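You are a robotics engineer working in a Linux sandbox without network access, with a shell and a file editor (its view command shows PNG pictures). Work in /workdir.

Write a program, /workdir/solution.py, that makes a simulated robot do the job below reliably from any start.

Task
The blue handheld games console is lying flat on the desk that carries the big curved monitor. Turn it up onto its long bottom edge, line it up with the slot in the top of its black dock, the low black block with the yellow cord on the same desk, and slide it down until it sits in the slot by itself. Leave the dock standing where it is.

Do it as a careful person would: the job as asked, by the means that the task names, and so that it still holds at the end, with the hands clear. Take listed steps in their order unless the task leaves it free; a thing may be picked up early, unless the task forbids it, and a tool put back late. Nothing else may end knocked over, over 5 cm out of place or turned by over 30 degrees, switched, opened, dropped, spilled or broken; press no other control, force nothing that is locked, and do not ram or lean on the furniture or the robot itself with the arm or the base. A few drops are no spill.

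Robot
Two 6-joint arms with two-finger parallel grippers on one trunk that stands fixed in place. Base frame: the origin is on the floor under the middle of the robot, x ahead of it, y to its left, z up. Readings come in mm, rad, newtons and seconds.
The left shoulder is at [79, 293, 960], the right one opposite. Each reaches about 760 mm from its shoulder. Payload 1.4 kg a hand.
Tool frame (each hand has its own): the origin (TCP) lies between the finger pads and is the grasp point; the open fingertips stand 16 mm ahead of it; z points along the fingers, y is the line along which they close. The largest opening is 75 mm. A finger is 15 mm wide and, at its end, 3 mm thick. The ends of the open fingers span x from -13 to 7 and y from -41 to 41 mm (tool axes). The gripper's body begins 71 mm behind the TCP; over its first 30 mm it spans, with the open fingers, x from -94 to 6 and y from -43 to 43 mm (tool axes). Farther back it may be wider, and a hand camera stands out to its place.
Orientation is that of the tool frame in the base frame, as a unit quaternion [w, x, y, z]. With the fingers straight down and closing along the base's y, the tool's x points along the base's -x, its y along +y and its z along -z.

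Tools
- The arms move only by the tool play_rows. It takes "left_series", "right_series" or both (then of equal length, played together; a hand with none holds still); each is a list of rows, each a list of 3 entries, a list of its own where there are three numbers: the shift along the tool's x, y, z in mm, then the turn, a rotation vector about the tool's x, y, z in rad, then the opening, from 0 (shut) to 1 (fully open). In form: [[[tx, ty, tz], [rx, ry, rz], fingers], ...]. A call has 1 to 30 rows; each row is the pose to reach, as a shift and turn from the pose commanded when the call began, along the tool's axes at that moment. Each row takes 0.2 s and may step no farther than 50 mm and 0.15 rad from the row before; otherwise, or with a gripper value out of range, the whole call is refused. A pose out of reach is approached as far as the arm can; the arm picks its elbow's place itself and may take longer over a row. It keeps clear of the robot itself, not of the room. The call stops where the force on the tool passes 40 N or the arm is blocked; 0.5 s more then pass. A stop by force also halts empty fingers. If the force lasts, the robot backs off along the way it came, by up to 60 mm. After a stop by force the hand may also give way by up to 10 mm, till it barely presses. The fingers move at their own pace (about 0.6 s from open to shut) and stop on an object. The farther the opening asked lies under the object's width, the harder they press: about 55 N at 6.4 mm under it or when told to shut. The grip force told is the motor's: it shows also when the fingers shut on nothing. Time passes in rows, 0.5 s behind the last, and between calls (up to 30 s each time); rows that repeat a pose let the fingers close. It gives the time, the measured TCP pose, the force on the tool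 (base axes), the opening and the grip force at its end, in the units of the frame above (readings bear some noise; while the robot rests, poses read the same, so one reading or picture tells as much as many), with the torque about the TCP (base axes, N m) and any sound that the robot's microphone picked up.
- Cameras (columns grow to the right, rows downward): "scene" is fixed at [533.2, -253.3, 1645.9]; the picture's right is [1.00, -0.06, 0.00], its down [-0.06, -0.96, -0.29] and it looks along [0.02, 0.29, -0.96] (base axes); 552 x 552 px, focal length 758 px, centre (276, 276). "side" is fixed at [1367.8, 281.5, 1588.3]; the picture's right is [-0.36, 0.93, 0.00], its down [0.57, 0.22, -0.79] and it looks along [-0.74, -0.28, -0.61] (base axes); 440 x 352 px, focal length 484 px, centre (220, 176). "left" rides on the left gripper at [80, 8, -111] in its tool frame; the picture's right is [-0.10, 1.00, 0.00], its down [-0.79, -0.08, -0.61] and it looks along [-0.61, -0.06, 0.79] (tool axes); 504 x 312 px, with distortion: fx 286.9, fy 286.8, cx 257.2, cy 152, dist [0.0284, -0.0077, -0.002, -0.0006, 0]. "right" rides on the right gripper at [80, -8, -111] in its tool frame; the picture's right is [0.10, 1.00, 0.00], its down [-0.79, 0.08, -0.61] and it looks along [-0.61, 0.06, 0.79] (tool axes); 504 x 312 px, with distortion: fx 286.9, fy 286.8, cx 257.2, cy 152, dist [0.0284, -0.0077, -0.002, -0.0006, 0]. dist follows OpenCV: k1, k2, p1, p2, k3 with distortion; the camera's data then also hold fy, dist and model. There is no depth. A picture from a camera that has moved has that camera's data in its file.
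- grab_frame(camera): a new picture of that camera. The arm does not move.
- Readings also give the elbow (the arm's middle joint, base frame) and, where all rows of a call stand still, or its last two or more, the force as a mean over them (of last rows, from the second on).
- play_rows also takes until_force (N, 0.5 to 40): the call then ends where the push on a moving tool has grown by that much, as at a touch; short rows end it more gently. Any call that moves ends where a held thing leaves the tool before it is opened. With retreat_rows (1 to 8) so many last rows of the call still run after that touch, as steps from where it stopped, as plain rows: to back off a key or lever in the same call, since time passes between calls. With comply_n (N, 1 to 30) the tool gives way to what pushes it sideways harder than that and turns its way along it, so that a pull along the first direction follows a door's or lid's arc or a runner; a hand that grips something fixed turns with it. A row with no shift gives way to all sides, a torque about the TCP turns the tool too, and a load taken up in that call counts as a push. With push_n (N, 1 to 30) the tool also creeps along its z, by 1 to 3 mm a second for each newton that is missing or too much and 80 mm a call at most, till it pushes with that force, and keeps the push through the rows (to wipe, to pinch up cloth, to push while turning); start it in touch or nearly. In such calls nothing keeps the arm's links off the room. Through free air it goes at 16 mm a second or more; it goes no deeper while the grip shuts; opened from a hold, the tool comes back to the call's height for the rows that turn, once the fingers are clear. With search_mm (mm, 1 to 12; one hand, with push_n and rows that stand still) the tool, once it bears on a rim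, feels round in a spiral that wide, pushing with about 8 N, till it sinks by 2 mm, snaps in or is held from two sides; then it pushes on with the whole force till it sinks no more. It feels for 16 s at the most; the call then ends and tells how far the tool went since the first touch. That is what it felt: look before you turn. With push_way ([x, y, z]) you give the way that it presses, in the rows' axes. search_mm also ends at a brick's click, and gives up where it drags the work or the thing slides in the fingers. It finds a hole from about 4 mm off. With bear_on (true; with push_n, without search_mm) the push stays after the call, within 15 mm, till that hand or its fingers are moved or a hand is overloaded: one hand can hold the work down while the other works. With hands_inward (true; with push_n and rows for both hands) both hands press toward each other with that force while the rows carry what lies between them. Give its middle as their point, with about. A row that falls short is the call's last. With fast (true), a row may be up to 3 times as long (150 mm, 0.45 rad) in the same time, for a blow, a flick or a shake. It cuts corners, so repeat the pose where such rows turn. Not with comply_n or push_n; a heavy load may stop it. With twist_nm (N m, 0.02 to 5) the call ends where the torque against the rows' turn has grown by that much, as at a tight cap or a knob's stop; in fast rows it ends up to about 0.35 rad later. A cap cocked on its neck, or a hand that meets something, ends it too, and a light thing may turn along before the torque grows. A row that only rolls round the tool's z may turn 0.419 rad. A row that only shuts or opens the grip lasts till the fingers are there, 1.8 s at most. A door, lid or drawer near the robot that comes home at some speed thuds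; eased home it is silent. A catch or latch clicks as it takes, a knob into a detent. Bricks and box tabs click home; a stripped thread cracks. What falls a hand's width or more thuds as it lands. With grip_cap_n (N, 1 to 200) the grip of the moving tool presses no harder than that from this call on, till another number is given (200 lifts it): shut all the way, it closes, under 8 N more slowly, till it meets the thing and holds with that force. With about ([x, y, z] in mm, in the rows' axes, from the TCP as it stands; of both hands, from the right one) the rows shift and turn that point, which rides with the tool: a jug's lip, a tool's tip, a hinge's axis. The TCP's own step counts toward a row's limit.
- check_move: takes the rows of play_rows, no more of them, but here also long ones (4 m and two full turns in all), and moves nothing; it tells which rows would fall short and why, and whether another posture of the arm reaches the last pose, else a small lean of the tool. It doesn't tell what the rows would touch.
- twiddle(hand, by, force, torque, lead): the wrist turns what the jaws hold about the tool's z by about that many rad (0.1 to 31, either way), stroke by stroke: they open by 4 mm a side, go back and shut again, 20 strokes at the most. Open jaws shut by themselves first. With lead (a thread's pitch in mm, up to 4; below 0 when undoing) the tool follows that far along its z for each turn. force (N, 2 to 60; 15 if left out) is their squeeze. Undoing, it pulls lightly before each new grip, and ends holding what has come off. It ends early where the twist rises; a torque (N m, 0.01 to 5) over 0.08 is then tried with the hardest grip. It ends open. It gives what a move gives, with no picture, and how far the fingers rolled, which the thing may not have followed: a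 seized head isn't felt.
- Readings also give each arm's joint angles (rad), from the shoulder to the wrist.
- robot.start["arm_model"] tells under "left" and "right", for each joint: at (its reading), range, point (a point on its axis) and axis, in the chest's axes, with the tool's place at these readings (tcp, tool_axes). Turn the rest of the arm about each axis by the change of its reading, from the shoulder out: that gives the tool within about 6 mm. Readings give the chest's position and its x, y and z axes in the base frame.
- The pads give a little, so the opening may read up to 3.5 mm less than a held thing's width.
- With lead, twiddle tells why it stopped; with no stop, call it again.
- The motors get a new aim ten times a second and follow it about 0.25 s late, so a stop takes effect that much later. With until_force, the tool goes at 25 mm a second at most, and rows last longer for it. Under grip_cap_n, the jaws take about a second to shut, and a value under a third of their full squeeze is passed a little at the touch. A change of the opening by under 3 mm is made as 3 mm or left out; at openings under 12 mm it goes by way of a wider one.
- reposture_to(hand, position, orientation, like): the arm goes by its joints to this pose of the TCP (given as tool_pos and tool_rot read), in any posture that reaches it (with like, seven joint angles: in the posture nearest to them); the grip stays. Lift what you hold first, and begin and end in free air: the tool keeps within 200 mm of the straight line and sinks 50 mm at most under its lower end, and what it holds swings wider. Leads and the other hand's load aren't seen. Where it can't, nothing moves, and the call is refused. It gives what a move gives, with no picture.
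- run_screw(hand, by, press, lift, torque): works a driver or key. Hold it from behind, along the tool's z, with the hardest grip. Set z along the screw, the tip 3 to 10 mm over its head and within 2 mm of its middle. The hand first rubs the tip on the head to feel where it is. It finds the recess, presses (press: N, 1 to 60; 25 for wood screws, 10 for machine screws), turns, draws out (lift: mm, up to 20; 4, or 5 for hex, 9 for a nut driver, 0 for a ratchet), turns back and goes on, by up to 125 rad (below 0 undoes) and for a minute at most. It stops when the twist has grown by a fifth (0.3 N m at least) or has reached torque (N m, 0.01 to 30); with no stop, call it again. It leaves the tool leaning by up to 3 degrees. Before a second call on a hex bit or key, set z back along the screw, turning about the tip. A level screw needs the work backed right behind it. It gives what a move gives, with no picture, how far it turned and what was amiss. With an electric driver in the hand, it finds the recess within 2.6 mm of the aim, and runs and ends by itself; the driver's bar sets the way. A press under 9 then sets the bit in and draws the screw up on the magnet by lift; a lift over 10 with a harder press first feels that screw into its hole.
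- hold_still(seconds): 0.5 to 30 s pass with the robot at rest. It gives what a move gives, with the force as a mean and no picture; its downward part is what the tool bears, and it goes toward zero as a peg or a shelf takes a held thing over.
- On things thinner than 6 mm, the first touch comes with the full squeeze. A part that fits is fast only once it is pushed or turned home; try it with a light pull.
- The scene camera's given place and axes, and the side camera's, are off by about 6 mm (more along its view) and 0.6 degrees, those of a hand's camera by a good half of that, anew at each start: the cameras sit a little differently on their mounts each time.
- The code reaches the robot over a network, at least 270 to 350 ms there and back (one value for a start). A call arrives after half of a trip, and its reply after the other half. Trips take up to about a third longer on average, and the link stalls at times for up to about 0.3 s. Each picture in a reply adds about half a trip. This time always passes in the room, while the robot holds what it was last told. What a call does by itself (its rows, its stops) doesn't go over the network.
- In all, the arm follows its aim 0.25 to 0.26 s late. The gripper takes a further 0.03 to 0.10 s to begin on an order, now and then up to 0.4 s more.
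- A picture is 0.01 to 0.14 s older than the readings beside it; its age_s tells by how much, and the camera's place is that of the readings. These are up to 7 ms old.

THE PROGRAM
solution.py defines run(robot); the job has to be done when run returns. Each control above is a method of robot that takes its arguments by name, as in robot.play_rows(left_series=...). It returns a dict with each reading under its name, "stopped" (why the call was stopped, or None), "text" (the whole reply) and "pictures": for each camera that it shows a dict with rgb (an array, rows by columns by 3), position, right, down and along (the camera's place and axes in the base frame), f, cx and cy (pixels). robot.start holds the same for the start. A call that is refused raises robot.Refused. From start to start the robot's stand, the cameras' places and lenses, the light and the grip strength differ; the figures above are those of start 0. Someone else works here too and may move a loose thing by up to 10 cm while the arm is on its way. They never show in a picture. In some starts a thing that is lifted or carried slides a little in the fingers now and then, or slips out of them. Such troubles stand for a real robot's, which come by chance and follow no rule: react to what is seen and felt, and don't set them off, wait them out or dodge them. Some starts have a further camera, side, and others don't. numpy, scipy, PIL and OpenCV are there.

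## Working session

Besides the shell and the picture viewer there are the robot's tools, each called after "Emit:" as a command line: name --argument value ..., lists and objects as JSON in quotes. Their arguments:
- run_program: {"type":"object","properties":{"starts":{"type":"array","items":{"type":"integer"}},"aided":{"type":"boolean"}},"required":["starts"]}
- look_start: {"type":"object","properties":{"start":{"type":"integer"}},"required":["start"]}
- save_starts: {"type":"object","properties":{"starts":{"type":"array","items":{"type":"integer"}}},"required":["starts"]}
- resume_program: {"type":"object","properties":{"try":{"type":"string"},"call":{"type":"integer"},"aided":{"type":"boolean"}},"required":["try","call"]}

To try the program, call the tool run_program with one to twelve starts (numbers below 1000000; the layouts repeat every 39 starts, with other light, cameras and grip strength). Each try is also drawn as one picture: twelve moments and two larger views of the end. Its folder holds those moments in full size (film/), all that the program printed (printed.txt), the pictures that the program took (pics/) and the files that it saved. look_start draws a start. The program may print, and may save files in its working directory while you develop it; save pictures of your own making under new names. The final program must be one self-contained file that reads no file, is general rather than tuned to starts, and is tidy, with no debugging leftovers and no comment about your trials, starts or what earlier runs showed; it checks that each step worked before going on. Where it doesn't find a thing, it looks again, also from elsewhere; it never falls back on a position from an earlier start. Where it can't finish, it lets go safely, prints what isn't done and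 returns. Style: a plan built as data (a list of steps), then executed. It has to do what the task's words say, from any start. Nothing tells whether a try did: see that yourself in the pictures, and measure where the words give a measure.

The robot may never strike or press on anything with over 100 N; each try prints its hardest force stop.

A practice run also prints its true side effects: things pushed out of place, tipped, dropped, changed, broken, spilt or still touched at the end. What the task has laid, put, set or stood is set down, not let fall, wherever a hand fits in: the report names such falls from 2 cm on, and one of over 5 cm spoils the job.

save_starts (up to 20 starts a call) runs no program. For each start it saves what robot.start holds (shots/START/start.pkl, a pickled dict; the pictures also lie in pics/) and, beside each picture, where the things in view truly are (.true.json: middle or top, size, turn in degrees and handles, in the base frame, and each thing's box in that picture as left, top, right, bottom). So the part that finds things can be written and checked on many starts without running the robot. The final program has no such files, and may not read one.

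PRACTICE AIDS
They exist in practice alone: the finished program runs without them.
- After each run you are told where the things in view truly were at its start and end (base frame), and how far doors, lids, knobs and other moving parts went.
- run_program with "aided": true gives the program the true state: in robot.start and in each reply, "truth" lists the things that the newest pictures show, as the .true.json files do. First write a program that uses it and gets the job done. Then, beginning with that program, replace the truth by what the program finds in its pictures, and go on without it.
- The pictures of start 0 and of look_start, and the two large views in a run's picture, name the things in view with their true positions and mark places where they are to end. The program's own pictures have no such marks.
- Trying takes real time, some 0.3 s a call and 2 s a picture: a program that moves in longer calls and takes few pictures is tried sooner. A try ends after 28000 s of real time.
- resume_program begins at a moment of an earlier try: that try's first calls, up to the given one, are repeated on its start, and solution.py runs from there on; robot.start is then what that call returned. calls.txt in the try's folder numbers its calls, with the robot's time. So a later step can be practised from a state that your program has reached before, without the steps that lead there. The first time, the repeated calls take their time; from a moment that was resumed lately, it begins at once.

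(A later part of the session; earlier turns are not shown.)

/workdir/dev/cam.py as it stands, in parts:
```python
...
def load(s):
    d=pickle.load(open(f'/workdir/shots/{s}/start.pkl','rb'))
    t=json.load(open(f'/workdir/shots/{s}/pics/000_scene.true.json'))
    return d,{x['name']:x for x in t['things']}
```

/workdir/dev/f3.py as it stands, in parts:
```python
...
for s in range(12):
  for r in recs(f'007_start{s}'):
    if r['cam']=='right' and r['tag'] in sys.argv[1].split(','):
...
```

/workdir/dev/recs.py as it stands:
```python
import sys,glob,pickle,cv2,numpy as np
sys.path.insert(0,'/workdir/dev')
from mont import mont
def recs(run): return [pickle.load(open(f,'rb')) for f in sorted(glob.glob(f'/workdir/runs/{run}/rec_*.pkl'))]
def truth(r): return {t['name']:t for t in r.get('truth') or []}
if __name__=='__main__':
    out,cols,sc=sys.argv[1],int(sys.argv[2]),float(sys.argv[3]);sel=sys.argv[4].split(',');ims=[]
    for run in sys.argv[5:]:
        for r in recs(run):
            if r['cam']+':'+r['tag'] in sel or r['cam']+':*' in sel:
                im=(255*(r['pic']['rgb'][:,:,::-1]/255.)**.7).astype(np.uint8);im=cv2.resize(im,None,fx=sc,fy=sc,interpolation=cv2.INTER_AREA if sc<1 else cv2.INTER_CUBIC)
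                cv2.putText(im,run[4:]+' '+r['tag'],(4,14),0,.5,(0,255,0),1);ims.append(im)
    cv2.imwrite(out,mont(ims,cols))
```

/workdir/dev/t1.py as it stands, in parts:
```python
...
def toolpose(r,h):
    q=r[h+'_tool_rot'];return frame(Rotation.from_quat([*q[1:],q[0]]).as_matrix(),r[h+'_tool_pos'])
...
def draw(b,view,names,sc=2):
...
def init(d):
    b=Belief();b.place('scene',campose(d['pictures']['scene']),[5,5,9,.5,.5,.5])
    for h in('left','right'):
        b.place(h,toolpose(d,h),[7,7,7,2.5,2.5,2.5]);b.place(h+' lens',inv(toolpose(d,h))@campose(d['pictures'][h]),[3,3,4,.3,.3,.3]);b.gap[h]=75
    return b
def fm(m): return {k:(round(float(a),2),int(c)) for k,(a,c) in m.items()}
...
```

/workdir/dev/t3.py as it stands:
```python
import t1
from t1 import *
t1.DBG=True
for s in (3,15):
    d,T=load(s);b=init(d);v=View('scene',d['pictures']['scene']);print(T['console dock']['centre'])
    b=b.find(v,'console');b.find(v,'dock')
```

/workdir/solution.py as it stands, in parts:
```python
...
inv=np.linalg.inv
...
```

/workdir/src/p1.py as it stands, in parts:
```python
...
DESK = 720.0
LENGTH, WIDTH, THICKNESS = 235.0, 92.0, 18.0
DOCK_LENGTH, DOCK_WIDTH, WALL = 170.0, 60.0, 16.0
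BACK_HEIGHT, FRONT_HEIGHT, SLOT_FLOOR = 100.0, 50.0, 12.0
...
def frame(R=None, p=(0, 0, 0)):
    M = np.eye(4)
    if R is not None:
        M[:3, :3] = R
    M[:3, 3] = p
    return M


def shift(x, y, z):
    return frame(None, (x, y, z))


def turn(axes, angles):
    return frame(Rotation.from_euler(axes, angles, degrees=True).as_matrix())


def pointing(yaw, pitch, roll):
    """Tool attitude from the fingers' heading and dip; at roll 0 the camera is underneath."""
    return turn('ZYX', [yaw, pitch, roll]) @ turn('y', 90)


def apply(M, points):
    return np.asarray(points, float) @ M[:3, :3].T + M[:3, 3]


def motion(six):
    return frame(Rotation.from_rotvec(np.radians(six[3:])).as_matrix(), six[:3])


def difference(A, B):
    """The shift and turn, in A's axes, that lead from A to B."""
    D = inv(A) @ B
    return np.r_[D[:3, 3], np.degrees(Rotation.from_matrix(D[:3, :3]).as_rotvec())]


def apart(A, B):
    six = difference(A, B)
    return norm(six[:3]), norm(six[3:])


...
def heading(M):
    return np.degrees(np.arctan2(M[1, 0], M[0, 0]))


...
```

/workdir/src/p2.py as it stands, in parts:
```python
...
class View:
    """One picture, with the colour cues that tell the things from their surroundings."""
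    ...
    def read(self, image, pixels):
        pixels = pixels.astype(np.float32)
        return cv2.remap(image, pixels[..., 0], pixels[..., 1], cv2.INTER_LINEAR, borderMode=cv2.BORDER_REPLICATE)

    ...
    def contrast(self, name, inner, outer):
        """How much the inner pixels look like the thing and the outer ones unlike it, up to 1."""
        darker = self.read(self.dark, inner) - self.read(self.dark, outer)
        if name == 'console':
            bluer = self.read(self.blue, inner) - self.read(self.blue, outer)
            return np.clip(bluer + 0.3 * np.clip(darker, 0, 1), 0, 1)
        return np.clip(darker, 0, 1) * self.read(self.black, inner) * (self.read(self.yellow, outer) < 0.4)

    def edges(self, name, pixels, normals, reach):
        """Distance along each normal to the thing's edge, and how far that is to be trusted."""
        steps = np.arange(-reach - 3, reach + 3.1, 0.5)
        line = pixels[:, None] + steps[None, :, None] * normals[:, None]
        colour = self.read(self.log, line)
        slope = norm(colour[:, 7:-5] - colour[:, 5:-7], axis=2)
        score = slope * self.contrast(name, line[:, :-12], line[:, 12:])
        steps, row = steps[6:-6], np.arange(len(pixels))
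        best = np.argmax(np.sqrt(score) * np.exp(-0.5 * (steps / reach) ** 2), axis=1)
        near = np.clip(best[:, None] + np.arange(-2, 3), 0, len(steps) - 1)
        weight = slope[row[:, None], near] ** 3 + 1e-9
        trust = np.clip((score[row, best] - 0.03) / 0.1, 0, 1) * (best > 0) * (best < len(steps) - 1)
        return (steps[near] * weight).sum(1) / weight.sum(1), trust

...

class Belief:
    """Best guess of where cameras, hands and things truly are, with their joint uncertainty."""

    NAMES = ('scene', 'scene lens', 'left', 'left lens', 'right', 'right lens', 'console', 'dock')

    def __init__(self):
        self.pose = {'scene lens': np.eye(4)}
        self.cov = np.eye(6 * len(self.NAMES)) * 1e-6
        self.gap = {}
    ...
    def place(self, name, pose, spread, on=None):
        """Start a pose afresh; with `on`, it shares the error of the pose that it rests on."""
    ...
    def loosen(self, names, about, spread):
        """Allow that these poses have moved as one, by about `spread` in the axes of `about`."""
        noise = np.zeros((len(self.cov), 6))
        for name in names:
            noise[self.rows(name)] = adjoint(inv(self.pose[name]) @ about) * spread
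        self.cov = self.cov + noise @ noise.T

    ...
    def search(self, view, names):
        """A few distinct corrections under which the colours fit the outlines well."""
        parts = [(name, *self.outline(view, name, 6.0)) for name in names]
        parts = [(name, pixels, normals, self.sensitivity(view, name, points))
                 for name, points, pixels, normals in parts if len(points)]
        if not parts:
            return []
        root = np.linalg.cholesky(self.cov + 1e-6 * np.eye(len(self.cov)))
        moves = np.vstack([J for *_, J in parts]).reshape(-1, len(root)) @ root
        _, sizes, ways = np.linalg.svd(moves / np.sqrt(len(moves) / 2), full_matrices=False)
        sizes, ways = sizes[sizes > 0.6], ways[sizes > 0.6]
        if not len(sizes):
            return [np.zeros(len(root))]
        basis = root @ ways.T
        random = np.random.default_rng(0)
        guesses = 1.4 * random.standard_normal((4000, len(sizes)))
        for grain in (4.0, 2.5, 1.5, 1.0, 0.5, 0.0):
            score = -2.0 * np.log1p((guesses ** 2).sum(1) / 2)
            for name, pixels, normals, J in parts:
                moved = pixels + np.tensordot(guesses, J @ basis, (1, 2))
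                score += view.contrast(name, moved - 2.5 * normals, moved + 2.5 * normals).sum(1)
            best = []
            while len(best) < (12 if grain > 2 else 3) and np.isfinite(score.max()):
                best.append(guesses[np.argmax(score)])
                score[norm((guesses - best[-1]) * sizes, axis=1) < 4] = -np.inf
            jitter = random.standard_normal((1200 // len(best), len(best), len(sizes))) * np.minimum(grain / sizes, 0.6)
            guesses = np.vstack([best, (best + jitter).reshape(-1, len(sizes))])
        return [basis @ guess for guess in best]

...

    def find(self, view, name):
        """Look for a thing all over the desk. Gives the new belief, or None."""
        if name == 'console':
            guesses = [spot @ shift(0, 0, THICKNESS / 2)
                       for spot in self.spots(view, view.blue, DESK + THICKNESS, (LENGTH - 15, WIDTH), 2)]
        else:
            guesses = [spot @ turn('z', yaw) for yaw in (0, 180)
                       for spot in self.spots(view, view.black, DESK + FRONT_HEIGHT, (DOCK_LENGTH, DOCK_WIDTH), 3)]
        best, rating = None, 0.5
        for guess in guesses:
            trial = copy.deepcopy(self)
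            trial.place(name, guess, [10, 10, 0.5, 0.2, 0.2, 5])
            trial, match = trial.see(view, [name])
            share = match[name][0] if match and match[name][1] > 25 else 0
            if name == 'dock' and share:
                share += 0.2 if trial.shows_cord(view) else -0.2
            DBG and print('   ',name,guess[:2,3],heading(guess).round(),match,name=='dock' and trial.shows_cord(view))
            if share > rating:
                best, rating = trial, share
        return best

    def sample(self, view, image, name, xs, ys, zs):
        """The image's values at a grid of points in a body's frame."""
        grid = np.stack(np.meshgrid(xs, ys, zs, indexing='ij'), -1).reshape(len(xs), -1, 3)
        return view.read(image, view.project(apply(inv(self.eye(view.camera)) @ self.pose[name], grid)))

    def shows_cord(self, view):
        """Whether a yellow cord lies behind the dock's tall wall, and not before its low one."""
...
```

```bash
cd /workdir/dev; sed -i 's/self.spots(view, view.black, DESK/self.spots(view, view.dark, DESK/; s/\[10, 10, 0.5, 0.2, 0.2, 5\]/[30, 30, 0.5, 0.2, 0.2, 8]/; s/(DOCK_LENGTH, DOCK_WIDTH), 3)\]/(DOCK_LENGTH, DOCK_WIDTH), 4)]/' ../src/p2.py; python t1.py | sed 's/np.float64//g; s/array//g' | cut -c1-150
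```

```text
0 [(([3.1, 8.5]), (0.4), {'console': (0.95, 117)}), (([2.1, 9.6]), (-179.6), {'dock': (0.71, 103)})] 1.9
1 [(([-13.8,  -6.3]), (-0.1), {'console': (0.87, 61)}), (([-12.1, -11. ]), (0.4), {'dock': (0.8, 73)})] 1.8
2 [(([-10.7,   0. ]), (-0.6), {'console': (0.88, 57)}), (([-7. , -0.4]), (-0.3), {'dock': (0.92, 84)})] 1.8
3 [(([-5.2,  7.1]), (-0.1), {'console': (0.85, 48)}), (([-0.6,  1.5]), (0.0), {'dock': (0.8, 89)})] 1.9
4 [(([0.2, 7. ]), (-0.0), {'console': (0.97, 109)}), (([2.4, 6.2]), (-0.1), {'dock': (0.76, 104)})] 2.0
5 [(([-10.5,  -8.4]), (0.6), {'console': (0.8, 59)}), (([-12.9,  -6.7]), (0.2), {'dock': (0.93, 93)})] 1.9
6 [(([3.4, 0.5]), (0.2), {'console': (0.89, 75)}), (([3.3, 3.3]), (-0.2), {'dock': (0.87, 98)})] 2.0
7 [(([ 0.2, -7.1]), (0.0), {'console': (0.95, 96)}), (([-2.4, -7. ]), (0.3), {'dock': (0.74, 95)})] 1.9
8 [(([ 5.4, -0.1]), (0.3), {'console': (0.9, 100)}), (([141.7,  47.5]), (41.1), {'dock': (0.35, 47)})] 2.1
9 [(([-0.1,  3.2]), (-0.6), {'console': (0.82, 56)}), (([2.4, 1.9]), (-0.5), {'dock': (0.84, 69)})] 1.7
10 [(([  4.7, -13.7]), (0.3), {'console': (0.95, 99)}), (([  3.7, -17.8]), (0.3), {'dock': (0.63, 83)})] 1.9
11 [(([ 2. , -5.1]), (-0.1), {'console': (0.89, 55)}), (([ 2.6, -3.7]), (-0.1), {'dock': (0.91, 79)})] 1.7
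12 [(([-1.7,  3.2]), (-0.0), {'console': (0.93, 105)}), (([-1. ,  3.6]), (-0.0), {'dock': (0.63, 88)})] 1.9
13 [(([-3.2,  3.9]), (0.6), {'console': (0.94, 105)}), (([-4.1, -0.8]), (0.5), {'dock': (0.69, 103)})] 1.9
14 [(([-7.9, -0.6]), (-0.2), {'console': (0.95, 105)}), (([-5.2, -1.9]), (-0.0), {'dock': (0.73, 99)})] 1.8
15 [(([ -1.2, -11.8]), (-0.4), {'console': (0.86, 98)}), (([  4.1, -18.8]), (-0.4), {'dock': (0.53, 79)})] 2.0
16 [(([-10.6,  13.5]), (0.6), {'console': (0.83, 55)}), (([-10.2,  11.4]), (0.6), {'dock': (0.79, 75)})] 1.8
17 [(([-1. ,  5.4]), (0.2), {'console': (0.93, 97)}), (([-1.7,  5.4]), (0.1), {'dock': (0.74, 95)})] 1.9
18 [(([-1.4, -7. ]), (-0.0), {'console': (0.88, 61)}), (([-2.3, -7.4]), (0.1), {'dock': (0.78, 72)})] 1.7
19 [(([-0. , -4.4]), (0.1), {'console': (0.93, 64)}), (([ 0.3, -4.3]), (-0.1), {'dock': (0.83, 78)})] 1.8
20 [(([2.8, 6.5]), (0.8), {'console': (0.96, 102)}), (([0.5, 4.4]), (1.1), {'dock': (0.77, 99)})] 1.9
21 [(([ 13.1, -14. ]), (-0.3), {'console': (0.81, 90)}), (([ 15.9, -17. ]), (-0.2), {'dock': (0.56, 81)})] 2.0
22 [(([ 1.7, 23.6]), (0.8), {'console': (0.89, 65)}), (([ 0.8, 21.2]), (0.7), {'dock': (0.91, 88)})] 1.8
23 [(([10.4,  1.9]), (0.1), {'console': (0.91, 91)}), (([9.4, 3.6]), (0.5), {'dock': (0.71, 84)})] 1.8
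24 [(([ -3.9, -15.7]), (0.5), {'console': (0.75, 84)}), (([  0.1, -20.5]), (0.3), {'dock': (0.52, 76)})] 2.0
25 [(([14.3, -6.9]), (-0.9), {'console': (0.88, 51)}), (([14.7, -3.9]), (-0.5), {'dock': (0.81, 79)})] 1.7
26 [(([1.2, 7.7]), (0.1), {'console': (0.95, 105)}), (([3., 7.]), (0.0), {'dock': (0.85, 112)})] 1.9
27 [(([5.2, 5.1]), (0.1), {'console': (0.93, 115)}), (([5. , 4.7]), (0.1), {'dock': (0.57, 85)})] 1.8
28 [(([ 7.4, -4.1]), (0.4), {'console': (0.94, 104)}), (([ 6.4, -5.7]), (0.3), {'dock': (0.82, 109)})] 1.8
29 [(([ -0.7, -10.1]), (0.3), {'console': (0.88, 60)}), (([ -0. , -11.8]), (-0.1), {'dock': (0.77, 71)})] 1.8
30 [(([ 6.7, -6.4]), (-0.7), {'console': (0.89, 56)}), 'NONE'] 1.7
31 [(([ 2.3, -3.8]), (-0.5), {'console': (0.94, 84)}), (([ 5.4, -3.1]), (-0.3), {'dock': (0.78, 86)})] 1.7
32 [(([  0.4, -13.8]), (0.4), {'console': (0.9, 101)}), (([ -1.3, -12. ]), (0.7), {'dock': (0.68, 94)})] 2.0
33 [(([-3.7,  3.2]), (-0.2), {'console': (0.8, 94)}), (([-0.6,  2.5]), (-0.3), {'dock': (0.57, 87)})] 2.0
34 [(([-10.4, -12.3]), (0.4), {'console': (0.91, 67)}), (([-10.3, -15.8]), (0.2), {'dock': (0.64, 90)})] 1.8
35 [(([ 5.3, -8.6]), (-0.2), {'console': (0.85, 59)}), (([ 5.6, -7.3]), (-0.2), {'dock': (0.9, 88)})] 1.6
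36 [(([5.3, 4.4]), (0.5), {'console': (0.83, 94)}), (([ 16.9, -19.5]), (0.3), {'dock': (0.47, 74)})] 1.9
37 [(([-6.5,  4.3]), (0.9), {'console': (0.87, 63)}), (([-9. ,  4.8]), (-1.2), {'dock': (0.53, 58)})] 1.8
38 [(([-9.9, -5.8]), (1.1), {'console': (0.55, 63)}), (([ -1.6, -30.5]), (0.5), {'dock': (0.5, 78)})] 2.0
```

```bash
cd /workdir/dev; sed -i 's/for s in (3,15)/for s in (0,8)/' t3.py; python t3.py | sed 's/np.float64//g' | cut -c1-150
```

```text
[628.0, 85.0, 770.0]
    console [ 644. -156.] 0.0 {'console': ((0.9515642507505846), (117.0424028423219))} False
    console [ 708. -144.] 42.0 {} False
    dock [624.  88.] 30.0 {'dock': ((0.6916248536249541), (102.3604783364932))} False
    dock [388. 320.] 84.0 {} False
    dock [340. 252.] 24.0 {} False
    dock [688.  84.] -18.0 {} True
    dock [624.  88.] -150.0 {'dock': ((0.7124213008905909), (103.30108862913568))} False
    dock [388. 320.] -96.0 {} False
    dock [340. 252.] -156.0 {} False
    dock [688.  84.] 162.0 {} False
[628.0, 85.0, 770.0]
    console [ 644. -168.] 0.0 {'console': ((0.9106387370583572), (101.991538550536))} False
    console [ 712. -152.] 42.0 {} False
    dock [628.  80.] 36.0 {'dock': ((0.7794579574432865), (106.78574016973025))} False
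    dock [804. 164.] -78.0 {} False
    dock [692.  80.] -18.0 {} True
    dock [588.  16.] -84.0 {} False
    dock [628.  80.] -144.0 {'dock': ((0.6654065385685209), (87.16825655247624))} False
    dock [804. 164.] 102.0 {'dock': ((0.40620903235060923), (54.83821936733224))} True
    dock [692.  80.] 162.0 {} False
    dock [588.  16.] 96.0 {} False
```

```bash
cd /workdir/src; python - <<'E'
p='p2.py';s=open(p).read()
old=s[s.index("    def find(self, view, name):"):s.index("    def sample(self")]
new='''    def choose(self, view, name, guesses, spread):
        """Try a thing at each of the guessed poses. Gives the belief that fits best, or None."""
        best, rating = None, 0.5
        for guess in guesses:
            trial = copy.deepcopy(self)
            trial.place(name, guess, spread)
            trial, match = trial.see(view, [name])
            share = match[name][0] if match and match[name][1] > 25 else 0
            if name == 'dock' and share and trial.shows_cord(view):
                share += 0.15
            if share > rating:
                best, rating = trial, share
        return best

    def find(self, view, name):
        """Look all over the desk for a thing, in a picture from above."""
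        if name == 'console':
            spots = self.spots(view, view.blue, DESK + THICKNESS, (LENGTH - 15, WIDTH), 2)
            guesses = [spot @ shift(0, 0, THICKNESS / 2) for spot in spots]
        else:
            spots = self.spots(view, view.dark, DESK + FRONT_HEIGHT, (DOCK_LENGTH, DOCK_WIDTH), 4)
            guesses = [spot @ turn('z', yaw) for spot in spots for yaw in (0, 180)]
        return self.choose(view, name, guesses, on_desk(30, 8))

'''
s=s.replace(old,new)
s=s.replace('''class Belief:''','''def on_desk(mm, degrees):
    """The spread of a thing that is level on the desk."""
    return [mm, mm, 0.5, 0.2, 0.2, degrees]


class Belief:''')
s=s.rstrip()+'''

    def shows_contacts(self, view, side):
        """Whether the pair of gold contacts shows on the console's long edge on this side (+y or -y)."""
        along = np.arange(-60, 61)
        blue = self.sample(view, view.blue, 'console', along, [side * WIDTH / 2], [-1, 0, 1, 2]).mean(1)
        pair = max(blue[np.abs(along - x) < 3].mean() for x in (-12, 12))
        return np.median(blue) - pair > 1.2


'''
open(p,'w').write(s)
E
cat > p3.py <<'E'
# ---------------------------------------------------------------- robot

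class Setback(Exception):
    """A step did not work. The plan goes on from the step named `resume`, or ends if there is none."""

    def __init__(self, reason, resume=None):
        super().__init__(reason)
        self.resume = resume


def camera_pose(picture):
    return frame(np.array([picture['right'], picture['down'], picture['along']]).T, picture['position'])


def tool_reading(reply, hand):
    w, x, y, z = reply[hand + '_tool_rot']
    return frame(Rotation.from_quat([x, y, z, w]).as_matrix(), reply[hand + '_tool_pos'])


def follow(pose, before, after):
    """Move a pose as another one moved: the same shift in the base frame, the same turn in its own."""
    return frame(pose[:3, :3] @ before[:3, :3].T @ after[:3, :3], pose[:3, 3] + after[:3, 3] - before[:3, 3])


class Rig:
    """Moves the hands and takes pictures, and keeps the belief up to date with both."""

    JOINTS = [0, 1, 3, 4, 5, 6]

    def __init__(self, robot):
        self.robot, self.belief = robot, Belief()
        self.reading, self.opening, self.holding, self.views = {}, {}, False, {}
        pictures = robot.start['pictures']
        self.belief.place('scene', camera_pose(pictures['scene']), [5, 5, 9, 0.6, 0.6, 0.6])
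        for hand in ('left', 'right'):
            self.reading[hand], self.opening[hand] = tool_reading(robot.start, hand), 1.0
            self.belief.gap[hand] = robot.start[hand + '_finger_gap']
            self.belief.place(hand, self.reading[hand], [7, 7, 7, 2.5, 2.5, 2.5])
            self.belief.place(hand + ' lens', inv(self.reading[hand]) @ camera_pose(pictures[hand]),
                              [3, 3, 4, 0.3, 0.3, 0.3])

    def take(self, reply):
        belief = self.belief
        for hand, before in self.reading.items():
            if hand + '_tool_pos' not in reply:
                continue
            self.reading[hand] = tool_reading(reply, hand)
            belief.gap[hand] = reply[hand + '_finger_gap']
            names = [hand] + ['console'] * (self.holding and hand == 'right')
            moved = follow(belief.pose[hand], before, self.reading[hand]) @ inv(belief.pose[hand])
            belief.pose = {name: moved @ pose if name in names else pose for name, pose in belief.pose.items()}
            mm, degrees = apart(before, self.reading[hand])
            if mm > 0.3 or degrees > 0.1:
                belief.loosen(names, belief.pose[hand], np.repeat(
                    [min(0.8 + 0.03 * mm + 0.1 * degrees, 7), min(0.35 + 0.006 * mm + 0.05 * degrees, 2.5)], 3))
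        return reply

    def play(self, hand, six, step, opening=None, **options):
        """Shift and turn the hand's aim by `six`, at `step` mm a row. Gives why it was stopped, if it was."""
        if opening is not None:
            self.opening[hand] = opening
        count = int(np.clip(np.ceil(max(norm(six[:3]), 3.5 * norm(six[3:])) / step), 2, 30))
        rows = [[(six[:3] * k / count).tolist(), (np.radians(six[3:]) * k / count).tolist(), self.opening[hand]]
                for k in range(1, count + 1)]
        return self.take(self.robot.play_rows(**{hand + '_series': rows}, **options))['stopped']

    def move(self, hand, goal, step=28, tries=1, within=1.5, **options):
        """Bring the hand's true pose to `goal`, adding what the soft joints leave over up to `tries` times."""
        aim = follow(self.reading[hand], self.belief.pose[hand], goal)
        for _ in range(tries):
            stopped = self.play(hand, difference(self.reading[hand], aim), step, **options)
            mm, degrees = apart(self.reading[hand], aim)
            if stopped or max(mm, 3 * degrees) < within:
                return stopped
        return None

    def grip(self, hand, opening):
        self.play(hand, np.zeros(6), 1, opening)
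        return self.belief.gap[hand]

    def view(self, camera):
        self.views[camera] = View(camera, self.take(self.robot.grab_frame(camera=camera))['pictures'][camera])
        return self.views[camera]

    def look(self, camera, *names):
        """Take a picture and learn from it. Gives those of the named bodies that it shows where expected."""
        self.belief.loosen([camera], self.belief.pose[camera], [0.2, 0.2, 0.2, 0.04, 0.04, 0.04])
        view = self.view(camera)
        self.belief, match = self.belief.see(view, names)
        return list(match)

    def reaches(self, hand, goal, angles):
        """Whether the arm reaches a pose, in a posture like these joint angles."""
        model = self.robot.start['arm_model'][hand]
        goal = shift(*-np.array(self.robot.start['chest position'])) @ goal
        low, high = (np.array(model['range'])[self.JOINTS] + [0.04, -0.04]).T
        low[2] = max(low[2], 0.35)
        angles = np.array(angles, float)
        for _ in range(60):
            M, hinges = np.eye(4), []
            for joint, angle in zip(self.JOINTS, angles):
                axis, point = np.array(model['axis'][joint]), np.array(model['point'][joint])
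                hinges.append((M[:3, :3] @ axis, apply(M, point)))
                R = Rotation.from_rotvec(axis * (angle - model['at'][joint])).as_matrix()
                M = M @ frame(R, point - R @ point)
            M = M @ frame(np.array(model['tool_axes']).T, model['tcp'])
            miss = np.r_[goal[:3, 3] - M[:3, 3], 200 * Rotation.from_matrix(goal[:3, :3] @ M[:3, :3].T).as_rotvec()]
            if norm(miss) < 1:
                return True
            J = np.array([np.r_[np.cross(axis, M[:3, 3] - point), 200 * axis] for axis, point in hinges]).T
            angles = np.clip(angles + np.clip(np.linalg.solve(J.T @ J + 25 * np.eye(6), J.T @ miss), -0.3, 0.3), low, high)
        return False


E
cat > p4.py <<'E'
# ---------------------------------------------------------------- the job

PARKED = {'left': shift(330, 330, 920) @ pointing(0, 80, 0), 'right': shift(400, -300, 860) @ pointing(30, 60, 0)}
# The hand on the console's near end: fingers on its faces, slanting toward its bottom edge (+y).
GRIP = shift(-106, -12, 0) @ pointing(45, 0, 90)
LOW_POSTURE = [0.1, 1.3, 1.9, -1.4, 0.9, 1.4]
SEATED, HOVER, CARRY = SLOT_FLOOR, FRONT_HEIGHT + 12, 25.0
BESIDE = -85.0


def rolled(flat, angle):
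    """The pose of a flat console once it is tipped up about its bottom edge."""
    hinge = shift(0, WIDTH / 2, -THICKNESS / 2)
    return flat @ hinge @ turn('x', -angle) @ inv(hinge)


def upright(place, height, across=0.0):
    """The console standing along the x axis of a place on the desk, its bottom edge at this height."""
    return place @ shift(0, across, height + WIDTH / 2) @ turn('x', -90)


def footing(pose):
    """The level frame on the desk under a pose."""
    return shift(*pose[:2, 3], DESK) @ turn('z', heading(pose))


class Job:
    def __init__(self, robot):
        self.rig = Rig(robot)
        self.finger_pictures = [robot.start['pictures']['right']]
        self.flat = self.tip = None

    def pose(self, name):
        return self.rig.belief.pose[name]

    def slot(self):
        """The dock's frame, with x pointing away from the robot."""
        dock = self.pose('dock')
        return dock if dock[:2, 0] @ dock[:2, 3] > 0 else dock @ turn('z', 180)

    def aim_camera(self, hand, target, yaw, pitch, distance):
        """Hold a hand so that its camera sees the target clear of the fingers."""
        R = pointing(yaw, pitch + 25, 0)
        eye = target - distance * turn('ZY', [yaw, pitch])[:3, 0]
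        self.rig.move(hand, shift(*(eye - apply(R, self.pose(hand + ' lens')[:3, 3]))) @ R)

    def find(self, name):
        rig = self.rig
        found = rig.belief.find(rig.view('scene'), name)
        if not found:
            raise Setback(f'the {name} is not to be seen')
        rig.belief = found

    # ---- steps

    def park(self):
        self.rig.move('left', PARKED['left'], opening=0.0)
        self.rig.move('right', PARKED['right'], opening=1.0)

    def find_things(self):
        self.find('console')
        self.find('dock')

    def find_bottom_edge(self):
        rig = self.rig
        self.aim_camera('left', self.pose('console')[:3, 3], heading(self.pose('console')) - 45, 32, 330)
        if not rig.look('left', 'console'):
            raise Setback('the console is not where it was', 'park')
        if not rig.belief.shows_contacts(rig.views['left'], 1):
            raise Setback('no contacts')

    def watch_dock(self):
        """Post the left hand where its camera overlooks the dock, and measure the dock from there."""
        rig = self.rig
        self.aim_camera('left', apply(self.slot(), [-10, 0, 70]), heading(self.slot()) - 70, 38, 370)
        rig.look('left', 'console')
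        guesses = [self.pose('dock') @ turn('z', yaw) for yaw in (0, 180)]
        found = rig.belief.choose(rig.views['left'], 'dock', guesses, on_desk(15, 3))
        if not found:
            raise Setback('the dock is not where it was', 'park')
        rig.belief = found

    def check_flat(self, *cameras):
        for camera in cameras:
            if not self.rig.look(camera, 'console'):
                raise Setback(f'the {camera} camera does not show the console where it was', 'back off')

    def open_grip(self, back=0.0):
        """The open hand round the flat console's end."""
        G = rolled(self.pose('console'), self.tip) @ shift(-back, 0, 0) @ GRIP
        G[2, 3] = self.pose('console')[2, 3] + 4
        return G

    def approach(self):
        rig, flat = self.rig, self.pose('console')
        self.tip = next((angle for angle in range(8, 34, 2)
                         if rig.reaches('right', rolled(flat, angle - 2) @ GRIP, LOW_POSTURE)), None)
        if self.tip is None:
            raise Setback("the console's end is out of reach")
        rig.move('right', flat @ shift(-45, -70, 70) @ inv(flat) @ rolled(flat, 35) @ GRIP, opening=1.0)
        self.check_flat('scene', 'right')
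        self.finger_pictures.append(rig.views['right'].picture)
        rig.move('right', flat @ shift(-22, -60, 0) @ inv(flat) @ self.open_grip(), 20, 2, 4)
        self.check_flat('scene', 'right')
        self.finger_pictures.append(rig.views['right'].picture)
        # In the mean of several pictures only the fingers stay sharp; they show how the camera sits on the hand.
        mean = dict(self.finger_pictures[0], rgb=np.mean([picture['rgb'] for picture in self.finger_pictures], 0))
        rig.belief, _ = rig.belief.see(View('right', mean), ['right'])

    def take_hold(self):
        rig = self.rig
        for back in (0, 6, 11):
            for extra in (8, 0, 0, 0):
                rig.move('right', self.open_grip(back + extra), 12, 3)
                rig.belief.loosen(['console'], self.pose('console'), on_desk(0.7, 0.3))
                self.check_flat('right')
                if not extra and norm(difference(self.pose('right'), self.open_grip(back))[:3]) < 2.5:
                    break
            self.flat = self.pose('console')
            rig.move('right', rolled(self.flat, self.tip) @ shift(-back, 0, 0) @ GRIP, 2, opening=0.45)
            gap = rig.grip('right', 0.0)
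            if abs(gap - THICKNESS) < 4:
                break
            rig.grip('right', 1.0)
        else:
            raise Setback('the fingers did not close on the console alone', 'back off')
        # The pads have turned the console parallel to themselves.
        hand = self.pose('right')
        six = difference(rolled(self.flat, self.tip) @ GRIP, hand)
        held = hand @ inv(motion(six * [1, 0, 1, 0, 1, 0])) @ inv(GRIP)
        rig.belief.place('console', held, [2, 2, 0.7, 1, 1, 1.5], on='right')
        rig.holding = True
        self.observe()

    def observe(self):
        """Measure the held console with all cameras; it may have slid between the pads."""
        rig = self.rig
        if rig.belief.gap['right'] < THICKNESS - 6:
            rig.holding = False
            raise Setback('the console slipped out of the fingers', 'back off')
        rig.belief.loosen(['console'], self.pose('console') @ shift(-100, 0, 0), [4, 6, 0.2, 0.2, 0.2, 3])
        rig.belief.loosen(['dock'], self.pose('dock'), np.array(on_desk(0.5, 0.2)) * [1, 1, 0, 0, 0, 1])
        seen = rig.look('left', 'console', 'dock') + rig.look('right', 'console', 'dock') + rig.look('scene', 'console')
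        return seen

    def carry(self, goal, step=12, tries=2, within=3.0):
        """Move the held console toward a pose, then see where it has got to."""
        self.rig.move('right', goal @ inv(self.pose('console')) @ self.pose('right'), step, tries, within)
        self.observe()

    def misfit(self, goal):
        """How far the console's two ends are from a goal: along it, up and down, and across it."""
        corners = np.array([[x, y, 0] for x in (-85, 85) for y in (-20, WIDTH / 2)])
        return np.abs(apply(inv(goal) @ self.pose('console'), corners) - corners).max(0)

    def steer(self, goal, allowed, rounds=5, step=12):
        for _ in range(rounds):
            self.carry(goal(), step, 3, 1.5)
            if (self.misfit(goal()) < allowed).all():
                return True
        return False

    def turn_up(self):
        self.carry(shift(0, 0, 20) @ rolled(self.flat, 40))
        self.steer(lambda: shift(0, 0, CARRY) @ rolled(self.flat, 90), [12, 10, 12], 3)

    def bring_to_dock(self):
        self.steer(lambda: upright(self.slot(), CARRY + 5, BESIDE), [10, 10, 10], 3)
        self.steer(lambda: upright(self.slot(), HOVER + 4, BESIDE * 0.7), [6, 6, 8], 3)

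    def line_up(self):
        self.steer(lambda: upright(self.slot(), HOVER + 4, -15), [8, 8, 8], 2)
        if not self.steer(lambda: upright(self.slot(), HOVER), [4, 5, 2.2], 6, 8):
            raise Setback('the console would not line up with the slot')

    def slide_down(self):
        for height in (FRONT_HEIGHT - 5, 25):
            self.steer(lambda: upright(self.slot(), height), [3, 5, 2.5], 3, 5)
        self.steer(lambda: upright(self.slot(), SEATED + 3), [2.5, 3, 2.5], 3, 5)
        for _ in range(4):
            self.carry(upright(self.slot(), SEATED - 4), 3, 1)
            if self.misfit(upright(self.slot(), SEATED))[1] < 2:
                break

    def let_go(self):
        rig = self.rig
        rig.holding = False
        rig.grip('right', 0.55)
        slot = self.slot()
        rig.move('right', slot @ shift(-50, 0, 10) @ inv(slot) @ self.pose('right'), 10)
        rig.belief.loosen(['console'], self.pose('console'), [2, 3, 3, 4, 1, 1])
        rig.look('right', 'console', 'dock')
        rig.move('right', slot @ shift(-50, -50, 40) @ inv(slot) @ self.pose('right'), 20, opening=1.0)

    def check_seat(self):
        rig = self.rig
        seen = rig.look('left', 'console', 'dock') + rig.look('scene', 'console')
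        print(seen, self.misfit(upright(self.slot(), SEATED)))


PLAN = [
    ('park', Job.park),
    ('find the console and the dock', Job.find_things),
    ('find the bottom edge', Job.find_bottom_edge),
    ('watch the dock', Job.watch_dock),
    ('approach', Job.approach),
    ('take hold', Job.take_hold),
    ('turn it up', Job.turn_up),
    ('bring it to the dock', Job.bring_to_dock),
    ('line it up', Job.line_up),
    ('slide it down', Job.slide_down),
    ('let go', Job.let_go),
    ('check the seat', Job.check_seat),
]


def run(robot):
    job = Job(robot)
    for name, step in PLAN:
        print('==', name)
        try:
            step(job)
        except Setback as setback:
            print('Not done:', name, setback)
            return
E
cat > dbg.py <<'E'


# ======== development logging (not part of the final file)
import pickle, time
np.set_printoptions(precision=1, suppress=True, linewidth=220)
_L = open('log.txt', 'w'); _S = {'n': 0, 'truth': {}, 'step': '', 'depth': 0}
_print = print
def print(*a):
    t = ' '.join(str(x) for x in a); _L.write(t + '\n'); _L.flush()
    if t.startswith('=='): _S['step'] = t[3:]
    elif not t.startswith(' '): _print(t)
def _tr():
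    c, d = _S['truth'].get('handheld console'), _S['truth'].get('console dock')
    if not c or not d: return ''
    D = shift(*d['centre'][:2], 720) @ turn('z', d['yaw'])
    return f"TRUE {apply(inv(D), c['centre'])} yaw {c['yaw'] - d['yaw']:.0f} tilt {c['tilt']} foot {c['foot_top_z'][0] - 720:.0f} dock {d['centre'][:2]} {d['yaw']}"
def _est(b):
    if 'console' not in b.pose or 'dock' not in b.pose: return ''
    M = inv(b.pose['dock']) @ b.pose['console']
    g = difference(GRIP, inv(b.pose['console']) @ b.pose['right']); gp = (inv(b.pose['console']) @ b.pose['right'])[:3, 3] - GRIP[:3, 3]
    return f"EST {M[:3, 3]} ypr {Rotation.from_matrix(M[:3, :3]).as_euler('ZYX', degrees=True)} grip {gp} {g[3:]}"
_take, _play, _look, _view, _see = Rig.take, Rig.play, Rig.look, Rig.view, Belief.see
def take(self, reply):
    if isinstance(reply.get('truth'), list): _S['truth'].update({t['name']: t for t in reply['truth']})
    _S['reply'] = reply
    return _take(self, reply)
def play(self, hand, six, step, opening=None, **o):
    aim = self.reading[hand] @ motion(six); r = _play(self, hand, six, step, opening, **o); R = _S['reply']
    e = Rotation.from_matrix(self.reading[hand][:3, :3] @ aim[:3, :3].T).as_rotvec()
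    print(f"   {hand} to {aim[:3, 3]} by {norm(six[:3]):.0f} err {self.reading[hand][:3, 3] - aim[:3, 3]} {np.degrees(e)} F {R.get(hand + '_contact_force')} gap {R.get(hand + '_finger_gap')} {R.get(hand + '_finger_force')} t {R.get('clock')} {r or ''} {R.get('sound') or ''}")
    return r
def see(self, view, names):
    _S['depth'] += 1; new, match = _see(self, view, names); _S['depth'] -= 1
    if not _S['depth']:
        pickle.dump(dict(pose=self.pose, cov=self.cov, gap=self.gap, after=new.pose, cam=view.camera, pic={**view.picture, 'rgb': view.picture['rgb'].astype(np.uint8)}, names=names, truth=dict(_S['truth']), step=_S['step']), open(f"see_{_S['n']:03d}.pkl", 'wb'))
        print(f"  #{_S['n']} {view.camera:5s}", ' '.join(f"{k[:4]}:" + (f"{match[k][0]:.2f}/{match[k][1]:.0f}" if k in match else 'MISS') for k in names), _est(new), _tr()); _S['n'] += 1
    return new, match
Rig.take, Rig.play, Belief.see = take, play, see
E
cat > ../build.sh <<'E'
cd /workdir; cat src/p1.py src/p2.py src/p3.py src/p4.py > solution.py; [ "$1" = final ] || cat src/dbg.py >> solution.py; python -m pyflakes solution.py 2>/dev/null; python -c "import ast;ast.parse(open('/workdir/solution.py').read())"
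E
sh ../build.sh; cd /workdir/dev; cat > t4.py <<'E'
from t1 import *
for s in range(12):
    rs=recs(f'007_start{s}');d,T=load(s);b=init(d);b.pose['left']=toolpose(rs[0],'left');b.pose['right']=toolpose(rs[0],'right')
    v=View('scene',rs[0]['pic']);b=b.find(v,'console');b=b.find(v,'dock')
    b.place('left',toolpose(rs[1],'left'),[7,7,7,2.5,2.5,2.5]);v=View('left',rs[1]['pic']);b,m=b.see(v,['console'])
    along=np.arange(-30,31,3);bl=b.sample(v,v.blue,'console',along,[46],[-1,0,1,2]).mean(1)
    print(s,fm(m),b.shows_contacts(v,1),np.median(bl)-bl)
E
python t4.py
```

```text
0 {'console': (0.78, 85)} True [-5.6 -5.4 -4.4 -0.7  1.8  2.   2.   1.9  1.8  0.  -2.8 -1.3  1.4  1.8  1.9  1.7  1.3 -0.1 -3.1 -4.9 -5.2]
1 {'console': (0.78, 78)} True [-4.9 -4.8 -3.9 -0.6  1.6  1.9  1.9  2.   1.7  0.  -2.  -0.6  1.3  1.8  1.7  1.5  1.1 -0.6 -3.4 -4.6 -4.8]
2 {'console': (0.8, 81)} True [-5.7 -5.8 -5.6 -3.8  0.   1.7  1.8  1.8  1.6  1.2 -1.1 -2.4 -0.   1.5  1.7  1.5  1.4  0.8 -1.6 -4.4 -5.4]
3 {'console': (0.74, 72)} True [-4.7 -4.7 -3.8 -1.   1.4  1.9  2.   1.9  1.5  0.  -1.5 -0.7  1.   1.7  1.7  1.7  1.3 -0.2 -2.5 -4.2 -4.7]
4 {'console': (0.8, 81)} True [-5.1 -5.  -3.7 -0.3  1.8  2.2  2.2  2.1  1.8  0.  -1.8 -0.1  1.7  2.   2.   2.1  1.7 -0.1 -3.  -4.7 -5. ]
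5 {'console': (0.77, 84)} True [-6.2 -6.2 -5.6 -2.7  0.5  1.2  1.2  1.1  0.9  0.  -2.6 -2.6  0.   0.9  0.8  0.8  0.9 -0.4 -3.2 -5.5 -6.1]
6 {'console': (0.73, 73)} True [-5.8 -5.7 -5.5 -3.4  0.   1.5  1.7  1.6  1.6  1.1 -1.1 -2.5 -0.4  1.2  1.3  1.3  1.2  0.7 -1.3 -4.  -5.3]
7 {'console': (0.75, 72)} True [-5.3 -5.4 -5.2 -3.4  0.   1.5  1.6  1.5  1.3  0.6 -1.6 -2.6 -0.5  0.9  1.1  1.2  1.1  0.3 -1.9 -4.3 -5.2]
8 {'console': (0.81, 80)} True [-5.8 -5.7 -5.2 -2.5  0.6  1.5  1.6  1.5  1.4  0.  -2.3 -1.9  0.4  1.3  1.3  1.1  0.9 -0.5 -2.9 -5.1 -5.7]
9 {'console': (0.8, 85)} True [-5.  -5.  -3.9 -0.7  1.5  2.   2.1  1.9  1.5  0.  -1.8 -0.5  1.5  1.9  1.7  1.7  1.3 -0.1 -2.6 -4.4 -4.7]
10 {'console': (0.54, 54)} False [-0.3 -0.3 -0.3 -0.3 -0.1  0.1  0.3  0.2  0.2  0.  -0.  -0.1 -0.1 -0.   0.1  0.1  0.1  0.1  0.   0.  -0. ]
11 {'console': (0.8, 79)} True [-4.6 -4.5 -3.2 -0.1  1.9  2.2  2.   2.   1.6 -0.  -1.6 -0.2  1.6  2.1  2.2  2.2  1.7  0.  -2.6 -4.1 -4.5]
```

```bash
cd /workdir/dev; cat >> t4.py <<'E'
    if s in(10,3):
        cv2.imwrite(f'm{s}.jpg',np.hstack([draw(b,v,['console']),cv2.resize(cv2.applyColorMap(np.clip((v.blue*.07+.15)/.4*255,0,255).astype(np.uint8),cv2.COLORMAP_JET),None,fx=2,fy=2)])[:400])
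cv2.imwrite('a.jpg',np.vstack([cv2.imread('m10.jpg'),cv2.imread('m3.jpg')]))
E
python t4.py >/dev/null
```

```text
(no output)
```

View /workdir/dev/a.jpg

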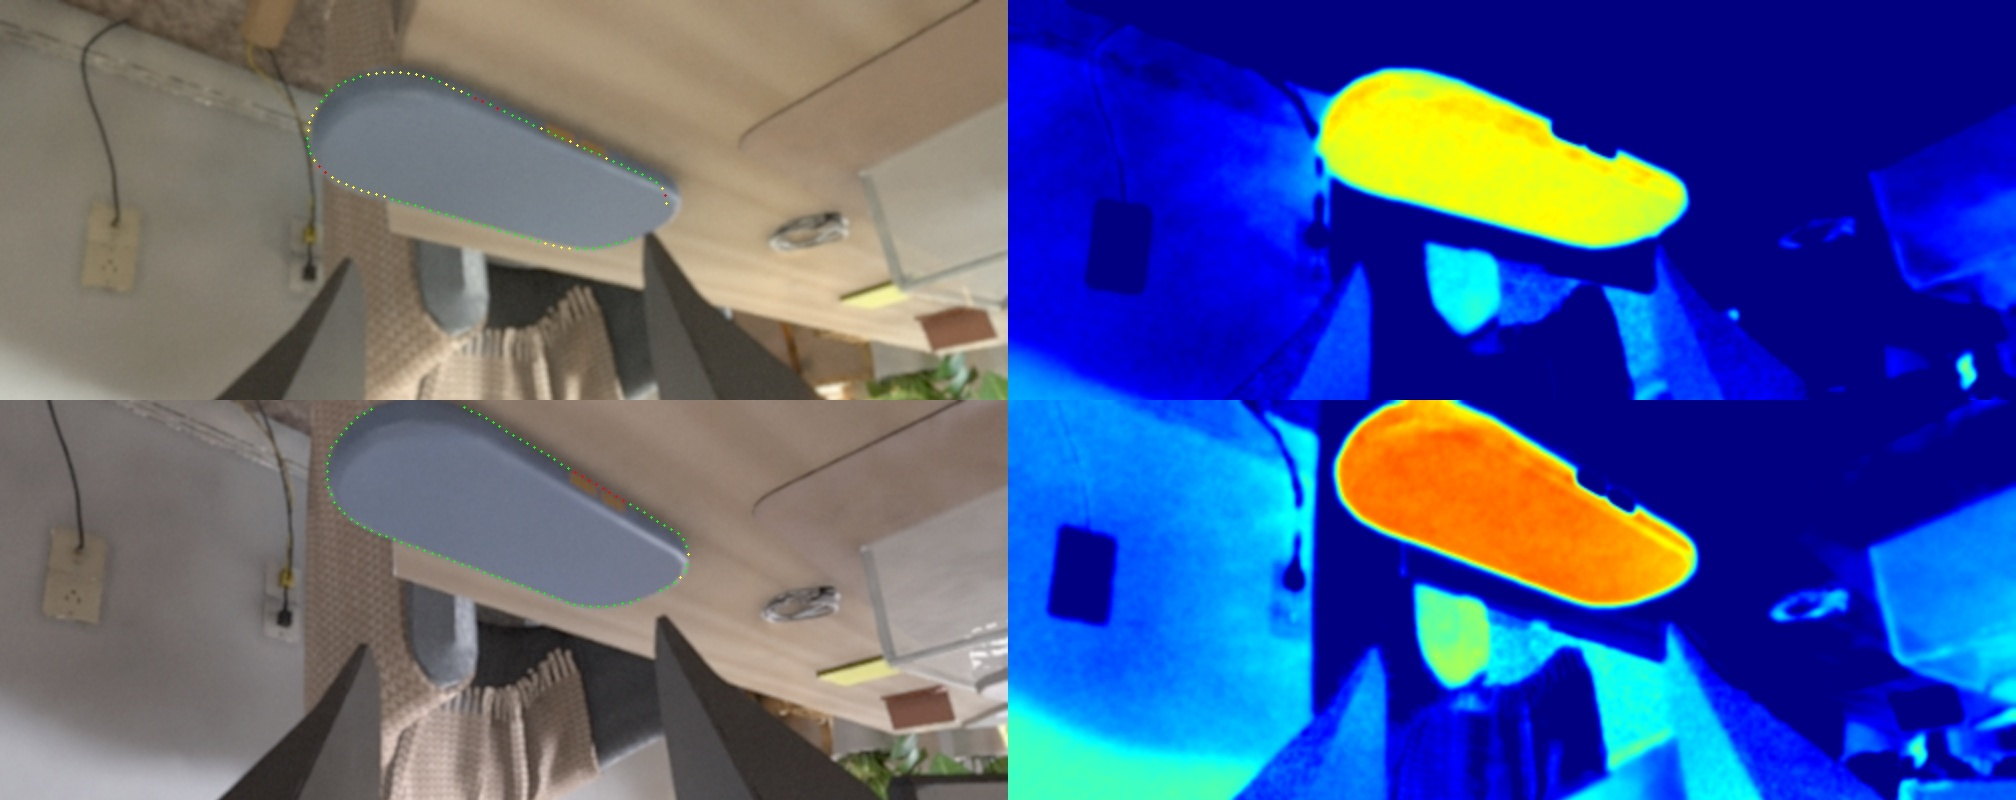

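```bash
cd /workdir/src; python - <<'E'
p='p2.py';s=open(p).read()
s=s.replace("""How much the inner pixels look like the thing and the outer ones unlike it, up to 1.""","""How much the inner pixels look like the thing and the outer ones unlike it; 1 is plain to see.""")
s=s.replace("return np.clip(bluer + 0.3 * np.clip(darker, 0, 1), 0, 1)","return np.maximum(bluer + 0.3 * np.clip(darker, 0, 1), 0)")
s=s.replace("""        score = slope * self.contrast(name, line[:, :-12], line[:, 12:])
""","""        contrast = self.contrast(name, line[:, 2:-10], line[:, 10:-2])
        contrast /= np.maximum(contrast.max(1, keepdims=True), 1)
        score = slope * contrast * np.where(contrast.max(1, keepdims=True) < 1, 1, contrast)
""")
s=s.replace("score += view.contrast(name, moved - 2.5 * normals, moved + 2.5 * normals).sum(1)","score += np.log1p(view.contrast(name, moved - 2.5 * normals, moved + 2.5 * normals)).sum(1)")
s=s.replace("for x in (-12, 12))","for x in (-11, 11))")
open(p,'w').write(s)
E
cd ../dev; python t4.py | cut -c1-60; sh ../build.sh
```

```text
0 {'console': (0.78, 85)} True [-5.8 -5.6 -4.   0.   1.6  1.
1 {'console': (0.79, 79)} True [-4.9 -4.7 -3.6 -0.   2.   2.
2 {'console': (0.8, 82)} True [-5.8 -5.8 -5.7 -3.8  0.   1.7
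3 {'console': (0.75, 72)} True [-4.6 -4.6 -3.7 -0.9  1.5  2.
4 {'console': (0.81, 82)} True [-5.1 -5.1 -3.7 -0.3  1.8  2.
5 {'console': (0.79, 86)} True [-5.7 -5.7 -4.9 -1.5  1.2  1.
6 {'console': (0.76, 74)} True [-5.7 -5.6 -5.4 -3.6  0.   1.
7 {'console': (0.75, 73)} True [-5.4 -5.5 -5.2 -2.7  0.7  1.
8 {'console': (0.81, 80)} True [-5.9 -5.8 -5.4 -2.9  0.3  1.
9 {'console': (0.8, 85)} True [-4.9 -4.8 -3.6 -0.5  1.6  2.1
10 {'console': (0.63, 64)} True [-4.7 -4.4 -3.2 -0.3  1.7  2
11 {'console': (0.8, 78)} True [-4.6 -4.5 -3.2  0.   2.   2.
```

Emit:
run_program --starts '[1,2]' --aided true

```text
start 1: the program ran to its end; ended at 114 s after 110 calls; force stops 0; side effects: none; picture: runs/008_start1/film.png
truly, at the start (base frame, mm): handheld console middle [640.0, -66.0, 729.0], turned 0.0 degrees; console dock slot top [628.0, 185.0, 732.0], turned 28.0 degrees; console dock middle [628.0, 185.0, 770.0], turned 28.0 degrees
truly, at the end (base frame, mm): handheld console middle [635.0, 187.0, 778.0], turned 27.0 degrees; console dock slot top [633.0, 189.0, 732.0], turned 27.0 degrees; console dock middle [633.0, 189.0, 770.0], turned 27.0 degrees; coiled earphone lead middle [900.0, -20.0, 724.0], turned 117.0 degrees
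truly, parts that move: curved monitor power button slides from 0 (shut) to 2 (open) mm: -0 at the start, -0 to -0 on the way, -0 at the end
['console', 'dock', 'console'] [5.1 1.7 2.2]

start 2: the program ran to its end; ended at 99 s after 90 calls; force stops 0; side effects: none; picture: runs/008_start2/film.png
truly, at the start (base frame, mm): handheld console middle [590.0, -116.0, 729.0], turned 0.0 degrees; console dock slot top [578.0, 135.0, 732.0], turned 28.0 degrees; console dock middle [578.0, 135.0, 770.0], turned 28.0 degrees; curved monitor power button middle [669.0, 39.0, 901.0], slid to -0.0 (shut 0.0, open 2.0)
truly, at the end (base frame, mm): handheld console middle [583.0, 145.0, 778.0], turned 23.0 degrees; console dock slot top [581.0, 146.0, 732.0], turned 22.0 degrees; console dock middle [581.0, 146.0, 770.0], turned 22.0 degrees; curved monitor power button middle [669.0, 39.0, 901.0], slid to -0.0 (shut 0.0, open 2.0); coiled earphone lead middle [850.0, -70.0, 724.0], turned 117.0 degrees
truly, parts that move: curved monitor power button slides from 0 (shut) to 2 (open) mm: -0 at the start, -0 to -0 on the way, -0 at the end
['console', 'console'] [3.5 0.8 2.9]
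```

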